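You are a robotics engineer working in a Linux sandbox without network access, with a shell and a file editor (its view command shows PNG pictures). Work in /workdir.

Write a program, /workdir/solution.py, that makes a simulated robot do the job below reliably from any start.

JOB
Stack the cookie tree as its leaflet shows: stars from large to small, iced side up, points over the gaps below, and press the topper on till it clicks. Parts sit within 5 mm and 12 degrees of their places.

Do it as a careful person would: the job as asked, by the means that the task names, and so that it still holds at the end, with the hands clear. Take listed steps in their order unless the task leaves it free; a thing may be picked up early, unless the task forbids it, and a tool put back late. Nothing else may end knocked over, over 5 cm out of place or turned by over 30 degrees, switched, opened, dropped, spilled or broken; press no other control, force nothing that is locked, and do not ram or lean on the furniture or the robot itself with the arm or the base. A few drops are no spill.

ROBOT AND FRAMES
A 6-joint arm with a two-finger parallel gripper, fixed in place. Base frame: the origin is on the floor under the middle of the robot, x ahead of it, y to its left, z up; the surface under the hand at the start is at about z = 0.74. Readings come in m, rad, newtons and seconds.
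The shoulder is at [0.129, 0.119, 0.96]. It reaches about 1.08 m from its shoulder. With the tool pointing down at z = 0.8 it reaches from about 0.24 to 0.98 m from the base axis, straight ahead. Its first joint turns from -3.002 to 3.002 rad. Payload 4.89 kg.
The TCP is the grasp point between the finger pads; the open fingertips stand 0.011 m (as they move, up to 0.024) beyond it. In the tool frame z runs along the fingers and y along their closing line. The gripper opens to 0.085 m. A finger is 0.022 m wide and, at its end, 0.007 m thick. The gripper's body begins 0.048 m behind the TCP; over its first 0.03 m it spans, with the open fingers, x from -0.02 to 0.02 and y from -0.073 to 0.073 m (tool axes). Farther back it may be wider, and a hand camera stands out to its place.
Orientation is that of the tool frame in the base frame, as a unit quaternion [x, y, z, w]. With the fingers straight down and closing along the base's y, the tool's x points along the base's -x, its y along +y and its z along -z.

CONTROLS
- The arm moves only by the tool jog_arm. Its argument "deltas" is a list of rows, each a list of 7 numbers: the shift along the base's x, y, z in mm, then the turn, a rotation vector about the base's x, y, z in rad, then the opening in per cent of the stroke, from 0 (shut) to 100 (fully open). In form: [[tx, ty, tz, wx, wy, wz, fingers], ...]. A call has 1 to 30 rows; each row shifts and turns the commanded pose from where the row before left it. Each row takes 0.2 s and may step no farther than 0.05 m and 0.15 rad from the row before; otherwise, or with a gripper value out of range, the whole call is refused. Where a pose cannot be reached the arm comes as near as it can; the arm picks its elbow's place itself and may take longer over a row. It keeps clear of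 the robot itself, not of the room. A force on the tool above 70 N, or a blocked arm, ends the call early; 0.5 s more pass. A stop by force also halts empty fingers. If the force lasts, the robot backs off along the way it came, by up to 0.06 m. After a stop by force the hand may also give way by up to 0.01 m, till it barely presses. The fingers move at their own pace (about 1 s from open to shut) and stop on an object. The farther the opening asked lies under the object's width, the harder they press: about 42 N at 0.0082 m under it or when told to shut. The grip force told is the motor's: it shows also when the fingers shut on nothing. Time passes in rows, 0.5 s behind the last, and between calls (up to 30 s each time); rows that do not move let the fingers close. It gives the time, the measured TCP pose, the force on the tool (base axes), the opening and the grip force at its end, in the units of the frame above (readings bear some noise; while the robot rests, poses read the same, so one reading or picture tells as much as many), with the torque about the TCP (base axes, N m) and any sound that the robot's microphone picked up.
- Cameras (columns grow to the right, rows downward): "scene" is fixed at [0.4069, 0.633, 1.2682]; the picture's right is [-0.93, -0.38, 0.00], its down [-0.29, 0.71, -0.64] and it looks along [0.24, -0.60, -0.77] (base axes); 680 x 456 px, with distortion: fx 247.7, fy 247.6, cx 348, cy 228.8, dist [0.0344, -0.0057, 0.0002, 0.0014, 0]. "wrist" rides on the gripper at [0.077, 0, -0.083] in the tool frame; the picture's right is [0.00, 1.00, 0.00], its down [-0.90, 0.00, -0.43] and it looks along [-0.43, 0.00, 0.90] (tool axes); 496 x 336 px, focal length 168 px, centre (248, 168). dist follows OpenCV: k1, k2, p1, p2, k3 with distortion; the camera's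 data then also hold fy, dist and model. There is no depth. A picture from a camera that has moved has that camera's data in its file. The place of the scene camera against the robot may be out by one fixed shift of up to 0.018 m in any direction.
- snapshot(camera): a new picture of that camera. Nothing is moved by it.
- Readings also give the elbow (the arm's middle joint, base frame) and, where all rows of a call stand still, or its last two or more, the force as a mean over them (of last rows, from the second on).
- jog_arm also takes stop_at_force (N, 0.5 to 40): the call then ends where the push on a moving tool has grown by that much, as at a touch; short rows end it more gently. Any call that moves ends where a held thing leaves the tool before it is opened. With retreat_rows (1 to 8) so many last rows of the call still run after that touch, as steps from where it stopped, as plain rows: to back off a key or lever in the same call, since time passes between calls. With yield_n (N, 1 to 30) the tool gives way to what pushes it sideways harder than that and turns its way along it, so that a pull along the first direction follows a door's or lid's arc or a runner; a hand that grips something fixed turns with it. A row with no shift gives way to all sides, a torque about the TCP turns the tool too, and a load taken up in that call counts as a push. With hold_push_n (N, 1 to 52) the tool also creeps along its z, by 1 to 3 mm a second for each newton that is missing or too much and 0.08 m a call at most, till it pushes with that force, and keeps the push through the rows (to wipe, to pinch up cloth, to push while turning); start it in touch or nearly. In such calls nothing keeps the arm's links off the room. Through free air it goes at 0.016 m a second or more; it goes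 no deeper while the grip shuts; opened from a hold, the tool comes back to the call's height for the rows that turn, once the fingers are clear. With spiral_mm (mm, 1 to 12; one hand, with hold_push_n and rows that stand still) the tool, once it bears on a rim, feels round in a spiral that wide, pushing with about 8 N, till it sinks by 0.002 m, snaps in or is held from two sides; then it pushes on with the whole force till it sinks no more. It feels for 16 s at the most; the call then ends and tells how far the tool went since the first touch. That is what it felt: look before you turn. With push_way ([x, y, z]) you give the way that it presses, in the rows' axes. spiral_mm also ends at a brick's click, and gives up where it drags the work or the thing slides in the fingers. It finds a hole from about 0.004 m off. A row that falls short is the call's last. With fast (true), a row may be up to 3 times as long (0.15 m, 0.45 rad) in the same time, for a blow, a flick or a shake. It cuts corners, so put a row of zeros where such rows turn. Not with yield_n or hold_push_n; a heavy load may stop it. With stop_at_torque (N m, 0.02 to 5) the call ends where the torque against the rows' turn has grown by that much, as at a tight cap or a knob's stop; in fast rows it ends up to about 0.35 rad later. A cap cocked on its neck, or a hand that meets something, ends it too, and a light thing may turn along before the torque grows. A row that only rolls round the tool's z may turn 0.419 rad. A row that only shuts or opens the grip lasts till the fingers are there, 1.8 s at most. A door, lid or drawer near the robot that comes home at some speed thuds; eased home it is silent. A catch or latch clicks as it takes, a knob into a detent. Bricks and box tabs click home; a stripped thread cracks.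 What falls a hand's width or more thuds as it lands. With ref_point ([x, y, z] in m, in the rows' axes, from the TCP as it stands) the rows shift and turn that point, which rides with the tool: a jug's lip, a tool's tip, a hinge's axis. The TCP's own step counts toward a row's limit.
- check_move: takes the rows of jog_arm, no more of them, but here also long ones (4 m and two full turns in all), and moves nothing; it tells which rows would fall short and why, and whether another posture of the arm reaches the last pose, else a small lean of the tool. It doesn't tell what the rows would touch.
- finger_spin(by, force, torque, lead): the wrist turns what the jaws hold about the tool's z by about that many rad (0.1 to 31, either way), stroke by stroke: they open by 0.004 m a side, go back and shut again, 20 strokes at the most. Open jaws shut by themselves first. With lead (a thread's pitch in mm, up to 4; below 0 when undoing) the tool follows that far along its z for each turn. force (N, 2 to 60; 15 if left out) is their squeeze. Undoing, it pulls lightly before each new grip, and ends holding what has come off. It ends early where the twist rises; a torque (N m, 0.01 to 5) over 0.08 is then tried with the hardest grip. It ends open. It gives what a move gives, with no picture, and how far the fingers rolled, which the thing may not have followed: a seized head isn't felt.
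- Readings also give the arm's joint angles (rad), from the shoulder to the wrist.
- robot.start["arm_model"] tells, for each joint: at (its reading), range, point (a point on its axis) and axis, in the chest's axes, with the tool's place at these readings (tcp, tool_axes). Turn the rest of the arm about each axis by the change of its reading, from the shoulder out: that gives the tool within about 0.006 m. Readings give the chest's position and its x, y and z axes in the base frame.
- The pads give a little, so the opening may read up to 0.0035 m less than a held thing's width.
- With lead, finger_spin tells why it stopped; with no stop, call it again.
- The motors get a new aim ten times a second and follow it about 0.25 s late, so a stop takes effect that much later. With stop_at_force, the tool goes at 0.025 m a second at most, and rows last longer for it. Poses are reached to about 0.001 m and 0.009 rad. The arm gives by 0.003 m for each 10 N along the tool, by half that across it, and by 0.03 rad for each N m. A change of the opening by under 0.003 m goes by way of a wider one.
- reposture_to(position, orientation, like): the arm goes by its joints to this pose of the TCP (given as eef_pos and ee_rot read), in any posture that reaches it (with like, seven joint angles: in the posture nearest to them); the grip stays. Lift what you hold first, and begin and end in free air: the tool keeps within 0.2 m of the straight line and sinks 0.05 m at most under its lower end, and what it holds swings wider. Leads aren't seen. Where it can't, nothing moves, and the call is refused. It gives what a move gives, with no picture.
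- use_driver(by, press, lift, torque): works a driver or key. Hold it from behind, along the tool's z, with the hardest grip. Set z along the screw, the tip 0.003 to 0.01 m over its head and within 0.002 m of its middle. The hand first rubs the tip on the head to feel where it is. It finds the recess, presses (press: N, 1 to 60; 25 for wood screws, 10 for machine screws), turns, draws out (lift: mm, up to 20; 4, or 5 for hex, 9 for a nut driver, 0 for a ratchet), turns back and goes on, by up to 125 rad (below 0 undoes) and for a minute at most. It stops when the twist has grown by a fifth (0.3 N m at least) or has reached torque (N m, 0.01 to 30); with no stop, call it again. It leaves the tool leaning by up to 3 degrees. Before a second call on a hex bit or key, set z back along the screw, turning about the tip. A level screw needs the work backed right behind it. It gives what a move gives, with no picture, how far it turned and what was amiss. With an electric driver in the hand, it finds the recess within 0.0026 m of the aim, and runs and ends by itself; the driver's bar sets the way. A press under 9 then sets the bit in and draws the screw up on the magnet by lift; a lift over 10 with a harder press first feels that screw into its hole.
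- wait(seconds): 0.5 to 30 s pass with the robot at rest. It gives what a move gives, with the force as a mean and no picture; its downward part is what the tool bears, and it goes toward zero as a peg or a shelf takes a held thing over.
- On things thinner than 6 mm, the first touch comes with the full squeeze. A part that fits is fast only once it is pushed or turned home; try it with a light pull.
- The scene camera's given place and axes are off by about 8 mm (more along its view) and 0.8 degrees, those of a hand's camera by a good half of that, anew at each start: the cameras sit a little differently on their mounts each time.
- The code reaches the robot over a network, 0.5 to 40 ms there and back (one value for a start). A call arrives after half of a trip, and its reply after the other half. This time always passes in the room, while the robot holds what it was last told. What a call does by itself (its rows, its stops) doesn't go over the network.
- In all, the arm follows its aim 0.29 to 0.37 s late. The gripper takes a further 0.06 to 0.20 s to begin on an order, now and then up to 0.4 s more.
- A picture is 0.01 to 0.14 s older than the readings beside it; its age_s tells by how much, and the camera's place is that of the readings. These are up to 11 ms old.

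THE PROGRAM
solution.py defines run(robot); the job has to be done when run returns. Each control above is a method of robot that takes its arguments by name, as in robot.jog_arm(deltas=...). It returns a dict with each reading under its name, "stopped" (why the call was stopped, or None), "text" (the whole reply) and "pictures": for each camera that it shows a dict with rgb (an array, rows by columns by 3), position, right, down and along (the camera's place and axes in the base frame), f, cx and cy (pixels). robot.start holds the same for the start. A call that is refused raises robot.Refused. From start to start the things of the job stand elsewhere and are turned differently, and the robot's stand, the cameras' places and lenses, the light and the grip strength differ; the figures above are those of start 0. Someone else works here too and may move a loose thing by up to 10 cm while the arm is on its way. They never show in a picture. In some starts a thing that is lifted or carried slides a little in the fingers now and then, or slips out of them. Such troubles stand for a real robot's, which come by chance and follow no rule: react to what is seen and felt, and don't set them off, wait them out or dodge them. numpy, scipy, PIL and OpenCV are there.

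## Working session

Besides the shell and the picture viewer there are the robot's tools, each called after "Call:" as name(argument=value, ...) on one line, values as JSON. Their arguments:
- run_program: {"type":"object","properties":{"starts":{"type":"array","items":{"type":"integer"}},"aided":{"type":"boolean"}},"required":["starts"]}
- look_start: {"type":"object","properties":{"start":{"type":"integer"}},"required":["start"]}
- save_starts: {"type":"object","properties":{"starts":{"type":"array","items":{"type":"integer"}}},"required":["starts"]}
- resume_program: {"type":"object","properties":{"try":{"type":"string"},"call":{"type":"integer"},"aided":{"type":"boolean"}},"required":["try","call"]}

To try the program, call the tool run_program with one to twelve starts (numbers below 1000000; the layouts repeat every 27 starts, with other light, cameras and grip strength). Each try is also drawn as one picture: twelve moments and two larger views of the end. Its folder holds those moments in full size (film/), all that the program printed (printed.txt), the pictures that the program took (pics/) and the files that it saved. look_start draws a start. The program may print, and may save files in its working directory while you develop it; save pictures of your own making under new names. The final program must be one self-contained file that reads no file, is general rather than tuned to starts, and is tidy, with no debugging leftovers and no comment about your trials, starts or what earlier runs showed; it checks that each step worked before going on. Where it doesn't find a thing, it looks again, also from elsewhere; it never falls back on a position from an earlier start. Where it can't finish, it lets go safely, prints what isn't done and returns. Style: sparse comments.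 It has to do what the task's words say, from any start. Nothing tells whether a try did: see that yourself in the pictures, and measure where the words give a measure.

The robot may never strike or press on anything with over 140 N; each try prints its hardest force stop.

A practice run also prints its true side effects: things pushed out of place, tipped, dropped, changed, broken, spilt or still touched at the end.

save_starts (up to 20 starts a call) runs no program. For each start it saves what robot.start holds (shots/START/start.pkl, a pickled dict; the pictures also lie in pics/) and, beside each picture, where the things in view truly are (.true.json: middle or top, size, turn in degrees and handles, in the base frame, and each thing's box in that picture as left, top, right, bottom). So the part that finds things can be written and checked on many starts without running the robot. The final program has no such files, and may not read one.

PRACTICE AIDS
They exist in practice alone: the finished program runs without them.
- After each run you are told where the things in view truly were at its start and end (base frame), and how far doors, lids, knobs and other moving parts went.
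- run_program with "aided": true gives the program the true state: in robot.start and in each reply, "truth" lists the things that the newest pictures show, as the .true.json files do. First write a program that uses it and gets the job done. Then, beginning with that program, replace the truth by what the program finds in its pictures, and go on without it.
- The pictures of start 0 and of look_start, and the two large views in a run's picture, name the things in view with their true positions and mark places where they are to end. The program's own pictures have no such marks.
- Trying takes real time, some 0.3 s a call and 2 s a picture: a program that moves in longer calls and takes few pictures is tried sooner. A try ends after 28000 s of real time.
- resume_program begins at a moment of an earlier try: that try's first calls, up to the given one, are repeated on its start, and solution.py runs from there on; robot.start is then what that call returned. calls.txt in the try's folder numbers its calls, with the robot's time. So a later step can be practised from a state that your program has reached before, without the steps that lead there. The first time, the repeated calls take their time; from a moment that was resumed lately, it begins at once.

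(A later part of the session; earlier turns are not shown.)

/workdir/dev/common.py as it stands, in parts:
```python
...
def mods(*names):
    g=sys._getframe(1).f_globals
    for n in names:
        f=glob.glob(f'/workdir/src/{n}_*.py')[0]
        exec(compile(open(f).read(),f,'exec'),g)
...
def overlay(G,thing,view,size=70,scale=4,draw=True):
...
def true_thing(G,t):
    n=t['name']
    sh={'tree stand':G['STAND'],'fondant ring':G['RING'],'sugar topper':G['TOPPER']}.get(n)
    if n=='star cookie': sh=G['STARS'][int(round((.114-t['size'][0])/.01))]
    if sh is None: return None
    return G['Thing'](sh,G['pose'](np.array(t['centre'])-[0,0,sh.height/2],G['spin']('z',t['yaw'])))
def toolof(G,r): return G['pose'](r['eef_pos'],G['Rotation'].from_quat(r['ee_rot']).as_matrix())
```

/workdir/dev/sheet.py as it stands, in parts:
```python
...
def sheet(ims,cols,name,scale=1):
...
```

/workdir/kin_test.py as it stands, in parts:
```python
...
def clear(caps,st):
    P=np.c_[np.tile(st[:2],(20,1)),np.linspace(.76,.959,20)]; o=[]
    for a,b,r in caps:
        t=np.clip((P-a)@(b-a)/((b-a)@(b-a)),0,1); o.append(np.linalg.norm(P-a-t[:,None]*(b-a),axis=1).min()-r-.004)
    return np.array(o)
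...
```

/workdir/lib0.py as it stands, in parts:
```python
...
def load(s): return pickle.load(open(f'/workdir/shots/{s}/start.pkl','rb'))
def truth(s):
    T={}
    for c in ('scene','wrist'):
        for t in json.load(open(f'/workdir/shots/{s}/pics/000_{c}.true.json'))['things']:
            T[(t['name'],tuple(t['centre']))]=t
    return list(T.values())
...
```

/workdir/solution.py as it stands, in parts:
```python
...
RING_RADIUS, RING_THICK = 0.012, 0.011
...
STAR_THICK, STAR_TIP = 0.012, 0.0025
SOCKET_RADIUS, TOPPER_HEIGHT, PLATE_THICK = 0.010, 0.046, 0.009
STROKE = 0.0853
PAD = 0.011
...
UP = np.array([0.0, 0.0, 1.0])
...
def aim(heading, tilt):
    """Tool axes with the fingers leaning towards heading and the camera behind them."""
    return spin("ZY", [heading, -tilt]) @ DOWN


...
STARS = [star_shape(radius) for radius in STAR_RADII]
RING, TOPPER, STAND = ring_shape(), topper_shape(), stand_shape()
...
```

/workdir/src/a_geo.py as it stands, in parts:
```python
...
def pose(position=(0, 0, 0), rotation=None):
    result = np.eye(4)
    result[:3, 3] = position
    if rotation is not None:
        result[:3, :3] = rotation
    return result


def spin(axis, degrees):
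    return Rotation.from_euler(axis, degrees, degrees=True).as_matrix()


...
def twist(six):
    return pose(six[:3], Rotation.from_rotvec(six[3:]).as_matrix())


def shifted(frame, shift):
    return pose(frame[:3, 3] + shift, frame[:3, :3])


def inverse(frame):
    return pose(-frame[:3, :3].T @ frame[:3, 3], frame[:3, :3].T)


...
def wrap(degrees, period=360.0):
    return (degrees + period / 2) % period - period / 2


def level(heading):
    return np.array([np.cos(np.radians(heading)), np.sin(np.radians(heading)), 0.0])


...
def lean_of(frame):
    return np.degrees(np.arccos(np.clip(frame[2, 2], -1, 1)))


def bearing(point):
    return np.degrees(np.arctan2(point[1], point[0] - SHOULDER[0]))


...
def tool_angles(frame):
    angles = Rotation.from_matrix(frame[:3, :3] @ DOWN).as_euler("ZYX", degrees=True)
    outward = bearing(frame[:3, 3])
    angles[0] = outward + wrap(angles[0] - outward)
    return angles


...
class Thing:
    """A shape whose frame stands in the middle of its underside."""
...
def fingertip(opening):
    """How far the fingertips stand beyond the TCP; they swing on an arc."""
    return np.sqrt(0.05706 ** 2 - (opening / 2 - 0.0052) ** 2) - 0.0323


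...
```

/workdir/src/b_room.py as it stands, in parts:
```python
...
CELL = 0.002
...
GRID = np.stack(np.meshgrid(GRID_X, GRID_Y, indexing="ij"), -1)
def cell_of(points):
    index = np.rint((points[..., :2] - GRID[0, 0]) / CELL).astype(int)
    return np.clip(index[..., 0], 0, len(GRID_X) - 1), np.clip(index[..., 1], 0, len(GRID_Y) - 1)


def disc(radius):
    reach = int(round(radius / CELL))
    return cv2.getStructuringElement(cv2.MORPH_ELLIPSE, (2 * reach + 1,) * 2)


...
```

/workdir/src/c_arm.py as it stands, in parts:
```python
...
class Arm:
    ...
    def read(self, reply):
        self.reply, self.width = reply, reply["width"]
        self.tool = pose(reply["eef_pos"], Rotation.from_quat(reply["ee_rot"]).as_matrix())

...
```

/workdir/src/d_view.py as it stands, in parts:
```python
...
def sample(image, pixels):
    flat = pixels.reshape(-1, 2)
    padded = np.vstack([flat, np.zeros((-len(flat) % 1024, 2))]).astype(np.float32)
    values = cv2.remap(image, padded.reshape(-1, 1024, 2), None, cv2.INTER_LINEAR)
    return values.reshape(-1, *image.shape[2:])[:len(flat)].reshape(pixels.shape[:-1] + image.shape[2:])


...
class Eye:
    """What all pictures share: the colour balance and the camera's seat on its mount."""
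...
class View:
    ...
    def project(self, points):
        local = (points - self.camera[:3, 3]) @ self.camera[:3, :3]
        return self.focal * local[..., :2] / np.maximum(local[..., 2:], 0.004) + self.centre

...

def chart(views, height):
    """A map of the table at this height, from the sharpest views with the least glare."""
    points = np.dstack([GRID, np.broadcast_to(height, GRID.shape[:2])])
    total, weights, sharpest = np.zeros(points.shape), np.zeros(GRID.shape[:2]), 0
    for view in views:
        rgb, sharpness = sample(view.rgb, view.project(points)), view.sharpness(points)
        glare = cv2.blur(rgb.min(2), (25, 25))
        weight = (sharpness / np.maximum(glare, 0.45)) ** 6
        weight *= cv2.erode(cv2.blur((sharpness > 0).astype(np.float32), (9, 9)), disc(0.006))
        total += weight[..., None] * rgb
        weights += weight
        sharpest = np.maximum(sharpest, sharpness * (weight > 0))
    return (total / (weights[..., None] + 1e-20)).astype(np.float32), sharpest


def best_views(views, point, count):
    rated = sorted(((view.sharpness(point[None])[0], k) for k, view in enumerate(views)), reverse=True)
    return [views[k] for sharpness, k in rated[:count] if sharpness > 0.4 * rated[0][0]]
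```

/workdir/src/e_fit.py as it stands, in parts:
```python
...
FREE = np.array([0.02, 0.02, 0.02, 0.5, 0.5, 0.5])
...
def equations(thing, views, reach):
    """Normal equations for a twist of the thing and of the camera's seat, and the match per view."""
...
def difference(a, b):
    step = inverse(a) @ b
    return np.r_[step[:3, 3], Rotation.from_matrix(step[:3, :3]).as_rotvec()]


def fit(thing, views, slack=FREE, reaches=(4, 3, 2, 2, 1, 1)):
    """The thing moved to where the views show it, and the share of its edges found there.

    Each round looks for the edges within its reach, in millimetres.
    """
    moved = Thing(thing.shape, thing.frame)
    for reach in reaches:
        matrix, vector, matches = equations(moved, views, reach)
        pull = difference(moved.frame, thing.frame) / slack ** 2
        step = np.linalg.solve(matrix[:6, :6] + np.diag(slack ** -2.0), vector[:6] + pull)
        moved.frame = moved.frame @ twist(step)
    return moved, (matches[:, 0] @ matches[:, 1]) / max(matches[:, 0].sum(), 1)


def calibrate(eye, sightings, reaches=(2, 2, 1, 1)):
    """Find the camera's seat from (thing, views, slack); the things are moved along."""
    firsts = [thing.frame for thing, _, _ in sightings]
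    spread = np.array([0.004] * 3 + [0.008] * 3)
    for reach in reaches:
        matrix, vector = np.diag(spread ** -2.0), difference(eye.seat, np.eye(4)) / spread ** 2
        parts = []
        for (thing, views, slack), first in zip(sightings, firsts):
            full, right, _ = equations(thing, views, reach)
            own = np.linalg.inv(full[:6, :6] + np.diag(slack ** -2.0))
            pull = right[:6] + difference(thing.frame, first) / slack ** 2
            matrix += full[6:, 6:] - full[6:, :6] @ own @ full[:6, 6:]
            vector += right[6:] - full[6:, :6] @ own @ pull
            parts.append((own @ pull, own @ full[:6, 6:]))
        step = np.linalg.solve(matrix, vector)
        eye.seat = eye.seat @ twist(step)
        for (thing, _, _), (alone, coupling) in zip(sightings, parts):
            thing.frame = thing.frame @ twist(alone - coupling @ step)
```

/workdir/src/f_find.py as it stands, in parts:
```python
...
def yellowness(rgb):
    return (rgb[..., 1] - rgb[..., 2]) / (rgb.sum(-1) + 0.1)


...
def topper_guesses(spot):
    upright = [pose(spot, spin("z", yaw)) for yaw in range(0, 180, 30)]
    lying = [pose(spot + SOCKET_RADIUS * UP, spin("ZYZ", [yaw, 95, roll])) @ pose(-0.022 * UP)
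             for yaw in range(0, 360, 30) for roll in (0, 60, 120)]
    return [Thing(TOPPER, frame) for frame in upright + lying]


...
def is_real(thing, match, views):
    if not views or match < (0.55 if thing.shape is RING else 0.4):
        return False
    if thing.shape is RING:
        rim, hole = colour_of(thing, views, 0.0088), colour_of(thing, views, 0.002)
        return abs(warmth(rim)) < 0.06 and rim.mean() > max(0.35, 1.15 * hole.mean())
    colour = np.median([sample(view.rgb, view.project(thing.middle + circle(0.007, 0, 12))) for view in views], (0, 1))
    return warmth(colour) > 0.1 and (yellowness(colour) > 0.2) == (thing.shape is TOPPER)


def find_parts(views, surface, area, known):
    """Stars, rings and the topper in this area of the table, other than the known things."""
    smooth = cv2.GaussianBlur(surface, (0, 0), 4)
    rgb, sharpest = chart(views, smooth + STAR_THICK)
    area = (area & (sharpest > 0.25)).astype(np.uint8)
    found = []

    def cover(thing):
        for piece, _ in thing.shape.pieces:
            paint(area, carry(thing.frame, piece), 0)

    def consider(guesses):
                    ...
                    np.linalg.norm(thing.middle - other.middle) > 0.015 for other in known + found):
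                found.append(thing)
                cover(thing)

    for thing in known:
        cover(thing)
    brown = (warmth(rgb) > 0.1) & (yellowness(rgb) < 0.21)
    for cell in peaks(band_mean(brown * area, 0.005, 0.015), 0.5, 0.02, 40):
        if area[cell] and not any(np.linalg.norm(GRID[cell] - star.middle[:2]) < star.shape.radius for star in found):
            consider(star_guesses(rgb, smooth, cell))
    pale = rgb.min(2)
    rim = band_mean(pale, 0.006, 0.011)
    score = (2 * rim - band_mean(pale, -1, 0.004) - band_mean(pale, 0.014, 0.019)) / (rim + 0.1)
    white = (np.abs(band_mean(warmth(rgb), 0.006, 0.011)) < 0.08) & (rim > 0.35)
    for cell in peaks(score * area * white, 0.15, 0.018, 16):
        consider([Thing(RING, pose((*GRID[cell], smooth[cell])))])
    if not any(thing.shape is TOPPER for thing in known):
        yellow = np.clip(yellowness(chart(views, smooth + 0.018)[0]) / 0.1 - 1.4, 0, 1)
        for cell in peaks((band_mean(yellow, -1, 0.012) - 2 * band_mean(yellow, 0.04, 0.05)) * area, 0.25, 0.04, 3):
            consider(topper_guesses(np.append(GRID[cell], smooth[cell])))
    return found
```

View /workdir/pics/s6.png

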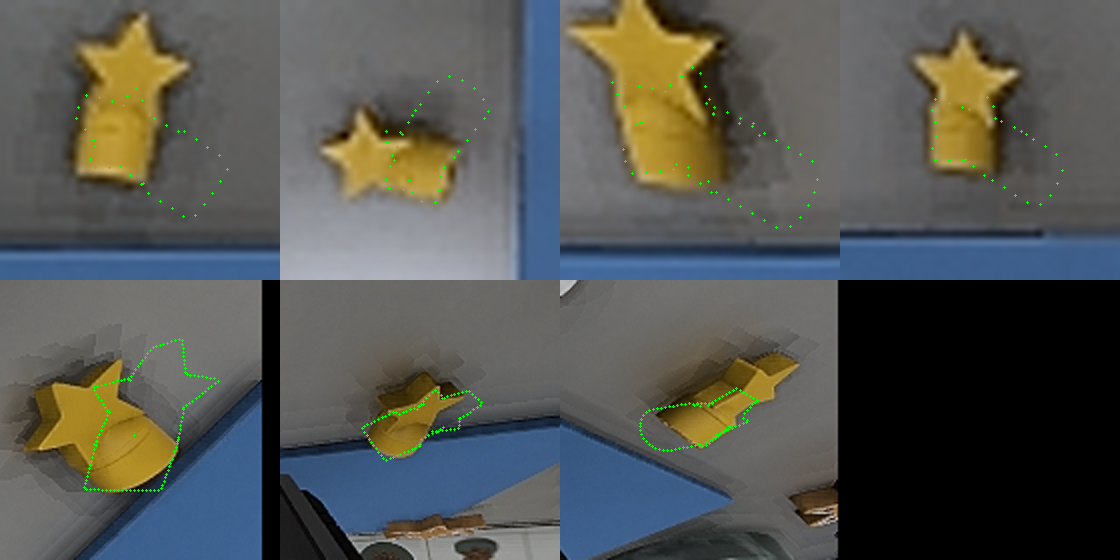

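```bash
cd /workdir && python3 - <<'E'
s=open('src/f_find.py').read()
s=s.replace('''            consider(topper_guesses(np.append(GRID[cell], smooth[cell])))
''','''            blob = yellow * (np.linalg.norm(GRID - GRID[cell], axis=2) < 0.04)
            consider(topper_guesses(np.append(np.tensordot(blob, GRID) / blob.sum(), smooth[cell])))
''')
s=s.replace("pose(-0.022 * UP)","pose(-0.019 * UP)")
s=s.replace("match < (0.55 if thing.shape is RING else 0.4)",'match < {"star": 0.4, "ring": 0.55, "topper": 0.48}[thing.shape.kind]')
open('src/f_find.py','w').write(s)
E
python3 dev/t4.py | sed -e 's/ s[0-9].*t34/ t34/'; sed -n 1,200p runs/007_start0/printed.txt | cut -c1-220 | head -50
```

```text
  rej topper [ 0.695 -0.272  0.751] 0.44
0 17 10.3s t34 q0.75 l0
[ 0.03    0.1768  0.1453  0.3795 -0.2737 -0.0899]
  rej topper [ 0.645 -0.321  0.751] 0.46
4 17 8.7s t34 q0.59 l102
[-0.1323  0.8562 -0.3082  1.5016  0.0473  0.2365]
  rej topper [ 0.546 -0.373  0.752] 0.41
15 17 12.2s t34 q0.66 l3
[ 0.2224  0.6684 -0.256   0.9518 -0.604  -0.8549]
  rej topper [ 0.646 -0.484  0.75 ] 0.40
22 17 10.3s t34 q0.62 l0
[ 0.1848  0.831  -0.0752  1.3999 -0.1339  0.1904]
e [-1.3  0.2  0.7 -3.8  3.4 -1.2]
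0 0.0003 [-0.1 -0.4  0.5 -1.9  3.4 -0.6]
0 0.0003 [-0.4 -0.4  0.5 -3.8  1.5 -1.2]
0 0.0003 [-0.7 -0.4  0.5 -3.8  1.5 -1.2]
0 0.0003 [-0.2  0.1 -0.4 -1.9  3.4 -0.6]
0 0.0003 [-0.5  0.1 -0.3 -1.9  1.5 -0.6]
0 -0.0003 [-0.2  0.1 -0.3 -1.9  1.5 -0.6]
0 -0.0003 [ 0.1  0.1 -0.3 -1.9  1.5 -0.6]
0 -0.0003 [-0.4 -0.4  0.5 -1.9  1.5 -0.6]
0 -0.0003 [-0.1 -0.4  0.4 -1.9  1.5 -0.6]
0 -0.0003 [-0.9 -0.9 -0.6 -1.9  1.5 -0.6]
1 0.0003 [-0.9 -1.2 -0.6 -1.9  1.5 -0.6]
1 0.0003 [ 0.  -0.1 -0.2 -1.9  3.4 -0.6]
1 0.0003 [-0.4 -0.4  0.6 -1.9  1.5 -0.6]
1 0.0003 [-0.3 -0.7  0.5 -1.9  1.5 -0.6]
1 0.0003 [-0.3 -1.   0.5 -1.9  1.5 -0.6]
1 -0.0003 [-0.3 -0.7  0.5 -1.9  1.5 -0.6]
1 -0.0003 [-0.3 -0.4  0.5 -1.9  1.5 -0.6]
1 -0.0003 [-0.3 -0.1  0.5 -1.9  1.5 -0.6]
1 -0.0003 [-0.3  0.2  0.5 -1.9  1.5 -0.6]
1 -0.0003 [ 0.2 -0.4  0.4 -1.9  1.5 -0.6]
2 0.0003 [ 0.1 -0.4  0.  -1.9  1.5 -0.6]
2 0.0003 [ 0.1 -0.4 -0.2 -1.9  1.5 -0.6]
2 0.0003 [ 0.1 -0.4 -0.5 -1.9  1.5 -0.6]
2 0.0003 [-0.2 -0.4  0.5 -1.9  1.5 -0.6]
2 0.0003 [-0.2 -0.4  0.2 -1.9  1.5 -0.6]
2 -0.0003 [-0.2 -0.4  0.5 -1.9  1.5 -0.6]
2 -0.0003 [ 0.3 -0.5 -0.3 -1.9  3.4 -0.6]
2 -0.0003 [ 0.2 -0.5  0.  -3.8  1.5 -1.2]
2 -0.0003 [ 0.2 -0.5  0.3 -3.8  1.5 -1.2]
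2 -0.0003 [ 0.2 -0.5  0.6 -3.8  1.5 -1.2]
down [-0.7 -0.6 -0.1 -1.9  3.4 -0.6]
down [-0.6 -0.6  0.2 -1.9  1.5 -0.6]
down [-0.8 -0.5  0.7 -1.9  1.5 -0.6]
down [-0.4 -0.3 -0.4 -1.9  3.4 -0.6]
down [-0.3 -0.3  0.1 -3.8  1.5 -1.2]
down [-0.3 -0.3  0.3 -1.9  3.4 -0.6]
down [-0.2 -0.3  0.5 -1.9  1.5 -0.6]
down [ 0.2 -0.1  0.5 -1.9  1.5 -0.6]
[0.8468 0.4999 0.821 ] [0.828, 0.5021, 0.838] [-0.256, 0.927, 0.079, 0.262] w 0.0772 0.1 F [0.3, 0.1, 0.9] [0.04, -0.02, -0.01] stopped in row 7: the arm was blocked; the commanded pose is now the measured one {}
    before [0.89, 0.529, 0.754] -176.0 0 [0.748, 0.76]
[0.8468 0.4999 0.771 ] [0.8473, 0.4994, 0.771] [-0.28, 0.912, 0.088, 0.287] w 0.0772 0.1 F [0.1, -0.3, 0.5] [0.01, -0.03, -0.01] None {}
grip55 [0.8473, 0.4995, 0.7712] [-0.28, 0.912, 0.088, 0.288] w 0.0607 41.8 F [0.7, -0.2, 2.0] [0.05, -0.04, 0.0] None {}
    closed [0.89, 0.529, 0.754] -175.0 0 [0.748, 0.76]
[0.8468 0.4999 0.821 ] [0.8467, 0.4994, 0.8199] [-0.28, 0.912, 0.088, 0.287] w 0.0607 41.8 F [-0.8, 0.0, -0.5] [0.01, 0.04, -0.02] None {}
    lifted [0.89, 0.529, 0.803] -175.0 0 [0.797, 0.809]
 [0.8467, 0.4994, 0.8198] [-0.28, 0.912, 0.087, 0.287] w 0.0607 41.4 F [-0.7, 0.1, -0.6] [-0.03, 0.03, -0.01] None {}
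    waited [0.89, 0.529, 0.803] -175.0 0 [0.796, 0.809]
    moved [0.89, 0.529, 0.803] -175.0 0 [0.797, 0.809]
[0.8468 0.4999 0.7715] [0.8474, 0.5001, 0.7716] [-0.28, 0.912, 0.088, 0.288] w 0.0607 41.8 F [0.6, -0.9, 0.0] [0.01, 0.02, 0.0] None {}
```

```bash
cd /workdir && python3 - <<'E'
s=open('src/f_find.py').read()
a=s.index("    if not any(thing.shape is TOPPER for thing in known):")
s=s[:a]+'''    if not any(thing.shape is TOPPER for thing in known):
        yellow = cv2.morphologyEx((yellowness(rgb) > 0.12).astype(np.uint8), cv2.MORPH_CLOSE, disc(0.004))
        count, labels, sizes, _ = cv2.connectedComponentsWithStats(yellow * area)
        for k in range(1, count):
            blob = (labels == k) & (yellowness(rgb) > 0.2)
            if blob.sum() * CELL ** 2 > 0.0002 and sizes[k, 2:4].max() * CELL < 0.1:
                spot = GRID[blob].mean(0)
                consider(topper_guesses(np.append(spot, smooth[cell_of(spot)])))
    return found
'''
s=s.replace("rgb, sharpest = chart(views, smooth + STAR_THICK)","rgb, sharpest = chart(views, smooth + STAR_THICK, area)")
s=s.replace("if area[cell] and not any(","if not any(")
open('src/f_find.py','w').write(s)
s=open('src/d_view.py').read()
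a=s.index("def chart("); b=s.index("def best_views")
s=s[:a]+'''def chart(views, height, area=GRID[..., 0] > 0):
    """A map of the table at this height, from the sharpest views with the least glare."""
    left, top, width, depth = cv2.boundingRect(cv2.dilate(area.astype(np.uint8), np.ones((41, 41))))
    window = np.s_[top:top + depth, left:left + width]
    points = np.dstack([GRID, np.broadcast_to(height, area.shape)])[window].astype(np.float32)
    total, (weights, sharpest) = np.zeros((*area.shape, 3)), np.zeros((2, *area.shape))
    for view in views:
        rgb, sharpness = sample(view.rgb, view.project(points)), view.sharpness(points)
        glare = cv2.blur(rgb.min(2), (25, 25))
        weight = (sharpness / np.maximum(glare, 0.45)) ** 6
        weight *= cv2.erode(cv2.blur((sharpness > 0).astype(np.float32), (9, 9)), disc(0.006))
        total[window] += weight[..., None] * rgb
        weights[window] += weight
        sharpest[window] = np.maximum(sharpest[window], sharpness * (weight > 0))
    return (total / (weights[..., None] + 1e-20)).astype(np.float32), sharpest


'''+s[b:]
open('src/d_view.py','w').write(s)
s=open('src/e_fit.py').read()
a=s.index("def fit("); b=s.index("def calibrate")
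s=s[:a]+'''def fit(thing, views, slack=FREE, reaches=(4, 3, 2, 2, 1, 1), pivot=np.eye(4)):
    """The thing moved to where the views show it, and the share of its edges found there.

    Slack tells how freely it moves along and about the pivot's axes. Each round looks for
    the edges within its reach, in millimetres.
    """
    axes = pivot[:3, :3]
    basis = np.block([[axes, np.cross(pivot[:3, 3], axes.T).T], [np.zeros((3, 3)), axes]])
    moved = Thing(thing.shape, thing.frame)
    for reach in reaches:
        matrix, vector, matches = equations(moved, views, reach)
        pull = difference(moved.frame @ pivot, thing.frame @ pivot) / slack ** 2
        step = np.linalg.solve(basis.T @ matrix[:6, :6] @ basis + np.diag(slack ** -2.0), vector[:6] @ basis + pull)
        moved.frame = moved.frame @ pivot @ twist(step) @ inverse(pivot)
    return moved, (matches[:, 0] @ matches[:, 1]) / max(matches[:, 0].sum(), 1)


'''+s[b:]
open('src/e_fit.py','w').write(s)
E
python3 dev/t4.py | sed -e 's/ s[0-9].*t34/ t34/' | grep -v '^\['
cat > dev/t8.py <<'E'
from common import *
from lib0 import truth
mods('a','b','d','e','f'); G=globals()
print({t['centre'][2] for s in range(30) for t in truth(s) if t['name']=='tree stand'})
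cal=pickle.load(open('dev/cal.pkl','rb'))
L=pickle.load(open(f'/workdir/runs/007_start0/L.pkl','rb'))
L8=pickle.load(open(f'/workdir/runs/008_start0/L.pkl','rb'))
eye=Eye(L8[0][2],toolof(G,L8[0][1])); eye.seat=cal[0][0]
ims=[]
for i in (1,2,3,19,20,21,24,25):
    tag,r,p,T=L[i]; tool=toolof(G,r); v=View(eye,p,r['width'])
    t=min(T,key=lambda t:np.linalg.norm(t['centre']-tool[:3,3])); th=true_thing(G,t)
    f,q=fit(th,[v],np.array([.004,.001,.004,.02,.2,.03]),pivot=inverse(th.frame)@tool)
    print(i,tag,r['width'],'q%.2f'%q,((f.middle-th.middle)*1000).round(1),'lean %.1f'%lean_of(f.frame))
    v.rgb=v.rgb+(1-v.clear[...,None])*np.array([0,.15,0],np.float32)
    ims.append(overlay(G,f,v,*((200,2) if i<10 else (66,6))))
sheet(ims,4,'s6')
E
python3 dev/t8.py
```

```text
0 17 8.9s t34 q0.75 l0
4 17 7.7s t34 q0.60 l103
15 17 10.7s t34 q0.67 l4
22 17 9.0s t34 q0.62 l0
{0.849}
1 closed 0.0607 q0.68 [ 2.3  1.6 -0.4] lean 0.8
2 lifted 0.0607 q0.64 [ 2.1  1.7 -0.7] lean 1.2
3 waited 0.0607 q0.64 [ 2.   1.7 -0.8] lean 1.2
19 closed 0.0223 q0.71 [0.2 0.6 0.4] lean 1.1
20 lifted 0.0223 q0.67 [ 0.2  0.8 -1.3] lean 6.4
21 waited 0.0218 q0.69 [ 0.   0.5 -1.4] lean 6.4
24 closed 0.0222 q0.69 [ 0.  -2.5  1.5] lean 3.3
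25 lifted 0.0222 q0.63 [-0.1 -6.4  2.3] lean 11.2
```

View /workdir/pics/s6.png

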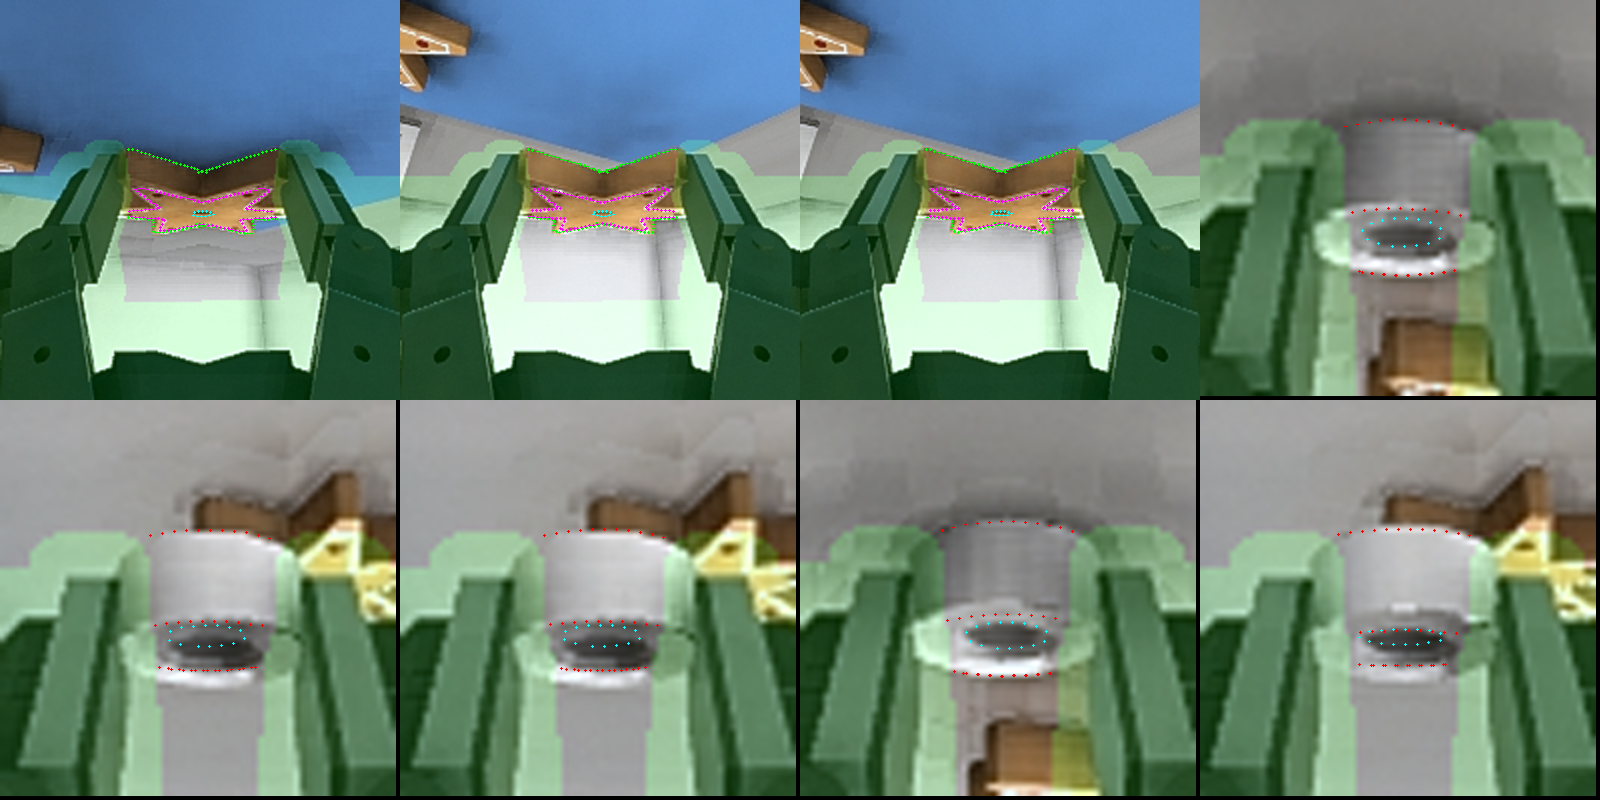

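```bash
cd /workdir && cat > src/g_plan.py <<'E'


# ---------------------------------------------------------------- grips

class Grip:
    """A tool pose in a part's frame; a firm grip holds the part well enough to mount it."""

    def __init__(self, contact, heading, tilt, width, cost, firm=True):
        axes = aim(heading, tilt)
        side = np.copysign(1, tilt)
        overlap = np.interp(abs(tilt), [0, 20, 30], [PAD, 0.005, 0.003])
        edge = np.array([side * PAD, 0, fingertip(width - 0.003)])
        self.tool = pose(contact - side * overlap * level(heading) - axes @ edge, axes)
        self.width, self.cost, self.firm = width, cost, firm
        self.style = (round(tilt), round(width, 4), round(contact[2], 4))


LIFTS = ((0.001, 0), (0.003, 1), (0.005, 2.5))


def ring_grips():
    return [Grip(low * UP, heading, tilt, 2 * RING_RADIUS, cost + abs(tilt - 25) / 30)
            for heading in range(0, 360, 15) for tilt in (0, 20, 28, 35, 44) for low, cost in LIFTS]


def star_grips(radius):
    """On two opposite points, or on the outer corners of two neighbouring points."""
    grips = []
    for heading, tilt, (low, cost) in itertools.product(range(0, 360, 60), (0, 20, 28, 35, 44), LIFTS):
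        cost += abs(tilt - 25) / 30
        if radius < 0.04:
            grips.append(Grip(low * UP, heading + 30, tilt, 2 * radius, cost))
        corner = spin("z", 30) @ [radius, STAR_TIP, 0]
        grips.append(Grip(low * UP - corner[0] * level(heading + 30), heading + 30, tilt, 2 * corner[1], cost + 0.7))
    return grips


def topper_grips():
    """On the faces of its plate, or round the socket to stand it up or bring it nearer."""
    faces = [Grip((SOCKET_HEIGHT + 0.002) * UP, heading, tilt, PLATE_THICK, abs(tilt) / 20)
             for heading in (90, 270) for tilt in (0, 12, -12, 25)]
    sockets = [Grip(0.001 * UP, heading, tilt, 2 * SOCKET_RADIUS, 2, False)
               for heading in range(0, 360, 15) for tilt in (40, 52, -52, -60)
               if abs(tilt) > 50 or abs(wrap(heading, 180)) > 50]
    return faces + sockets


GRIPS = {RING: ring_grips(), TOPPER: topper_grips(), **{star: star_grips(star.radius) for star in STARS}}


def awkwardness(tools):
    """How far tool poses are from facing away from the robot."""
    return np.array([abs(tool_angles(tool)[0] - bearing(tool[:3, 3])) / 70 for tool in tools])


def pick_options(space, part):
    """(cost, grip, tool pose, opening) of each grip that the hand can take, best first."""
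    options = []
    grips = GRIPS[part.shape]
    for width in {grip.width for grip in grips}:
        left = [grip for grip in grips if grip.width == width]
        for room, margin, cost in ((0.014, 0.004, 0), (0.007, 0.002, 1.5)):
            opening = min(width + room, STROKE)
            tools = np.array([part.frame @ grip.tool for grip in left]).reshape(-1, 4, 4)
            free = tools[:, 2, 2] < -0.45
            for rise, gap in ((0, opening), (0, width - 0.003), (0.015, opening), (HOVER, opening)):
                free[free] = space.free(pose(rise * UP) @ tools[free], gap, margin=margin)
            options += [(grip.cost + cost + awkwardness([tool])[0], grip, tool, opening)
                        for grip, tool in zip(itertools.compress(left, free), tools[free])]
            left = list(itertools.compress(left, ~free))
    return sorted(options, key=lambda option: option[0])


def mount_pose(space, seats, grip):
    """The seat, of those given, at which this grip best slides the part down the rod."""
    tools = np.array([seat @ grip.tool for seat in seats])
    drop = space.rod[-1, 2] + HOVER - seats[0][2, 3]
    for k in np.argsort(awkwardness(tools)):
        way = np.array([shifted(tools[k], rise * UP) for rise in np.linspace(0, drop, 12)])
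        if all(space.free(way, gap, rod_gap=0.002).all() for gap in (grip.width - 0.003, grip.width + 0.012)):
            return seats[k]
    return None
E
python3 - <<'E'
s=open('src/g_plan.py').read()
s=s.replace("grips.append(Grip(low * UP - corner[0] * level(heading + 30), heading + 30, tilt, 2 * corner[1], cost + 0.7))","grips.append(Grip(low * UP - corner[0] * level(heading + 30), heading + 30, tilt, 2 * corner[1], cost + 0.7))")
s=s.replace("grips.append(Grip(low * UP, heading + 30, tilt, 2 * radius, cost))","grips.append(Grip(low * UP, heading + 30, tilt, 2 * radius, cost))")
open('src/g_plan.py','w').write(s)
E
python3 - <<'E'
import numpy as np
# tips at 0,60,..: heading 30 is a valley direction and the closing axis (120) runs through two tips
print([ (h, [(t-h)%360 for t in range(0,360,60)]) for h in (30,)])
E
```

```text
[(30, [330, 30, 90, 150, 210, 270])]
```

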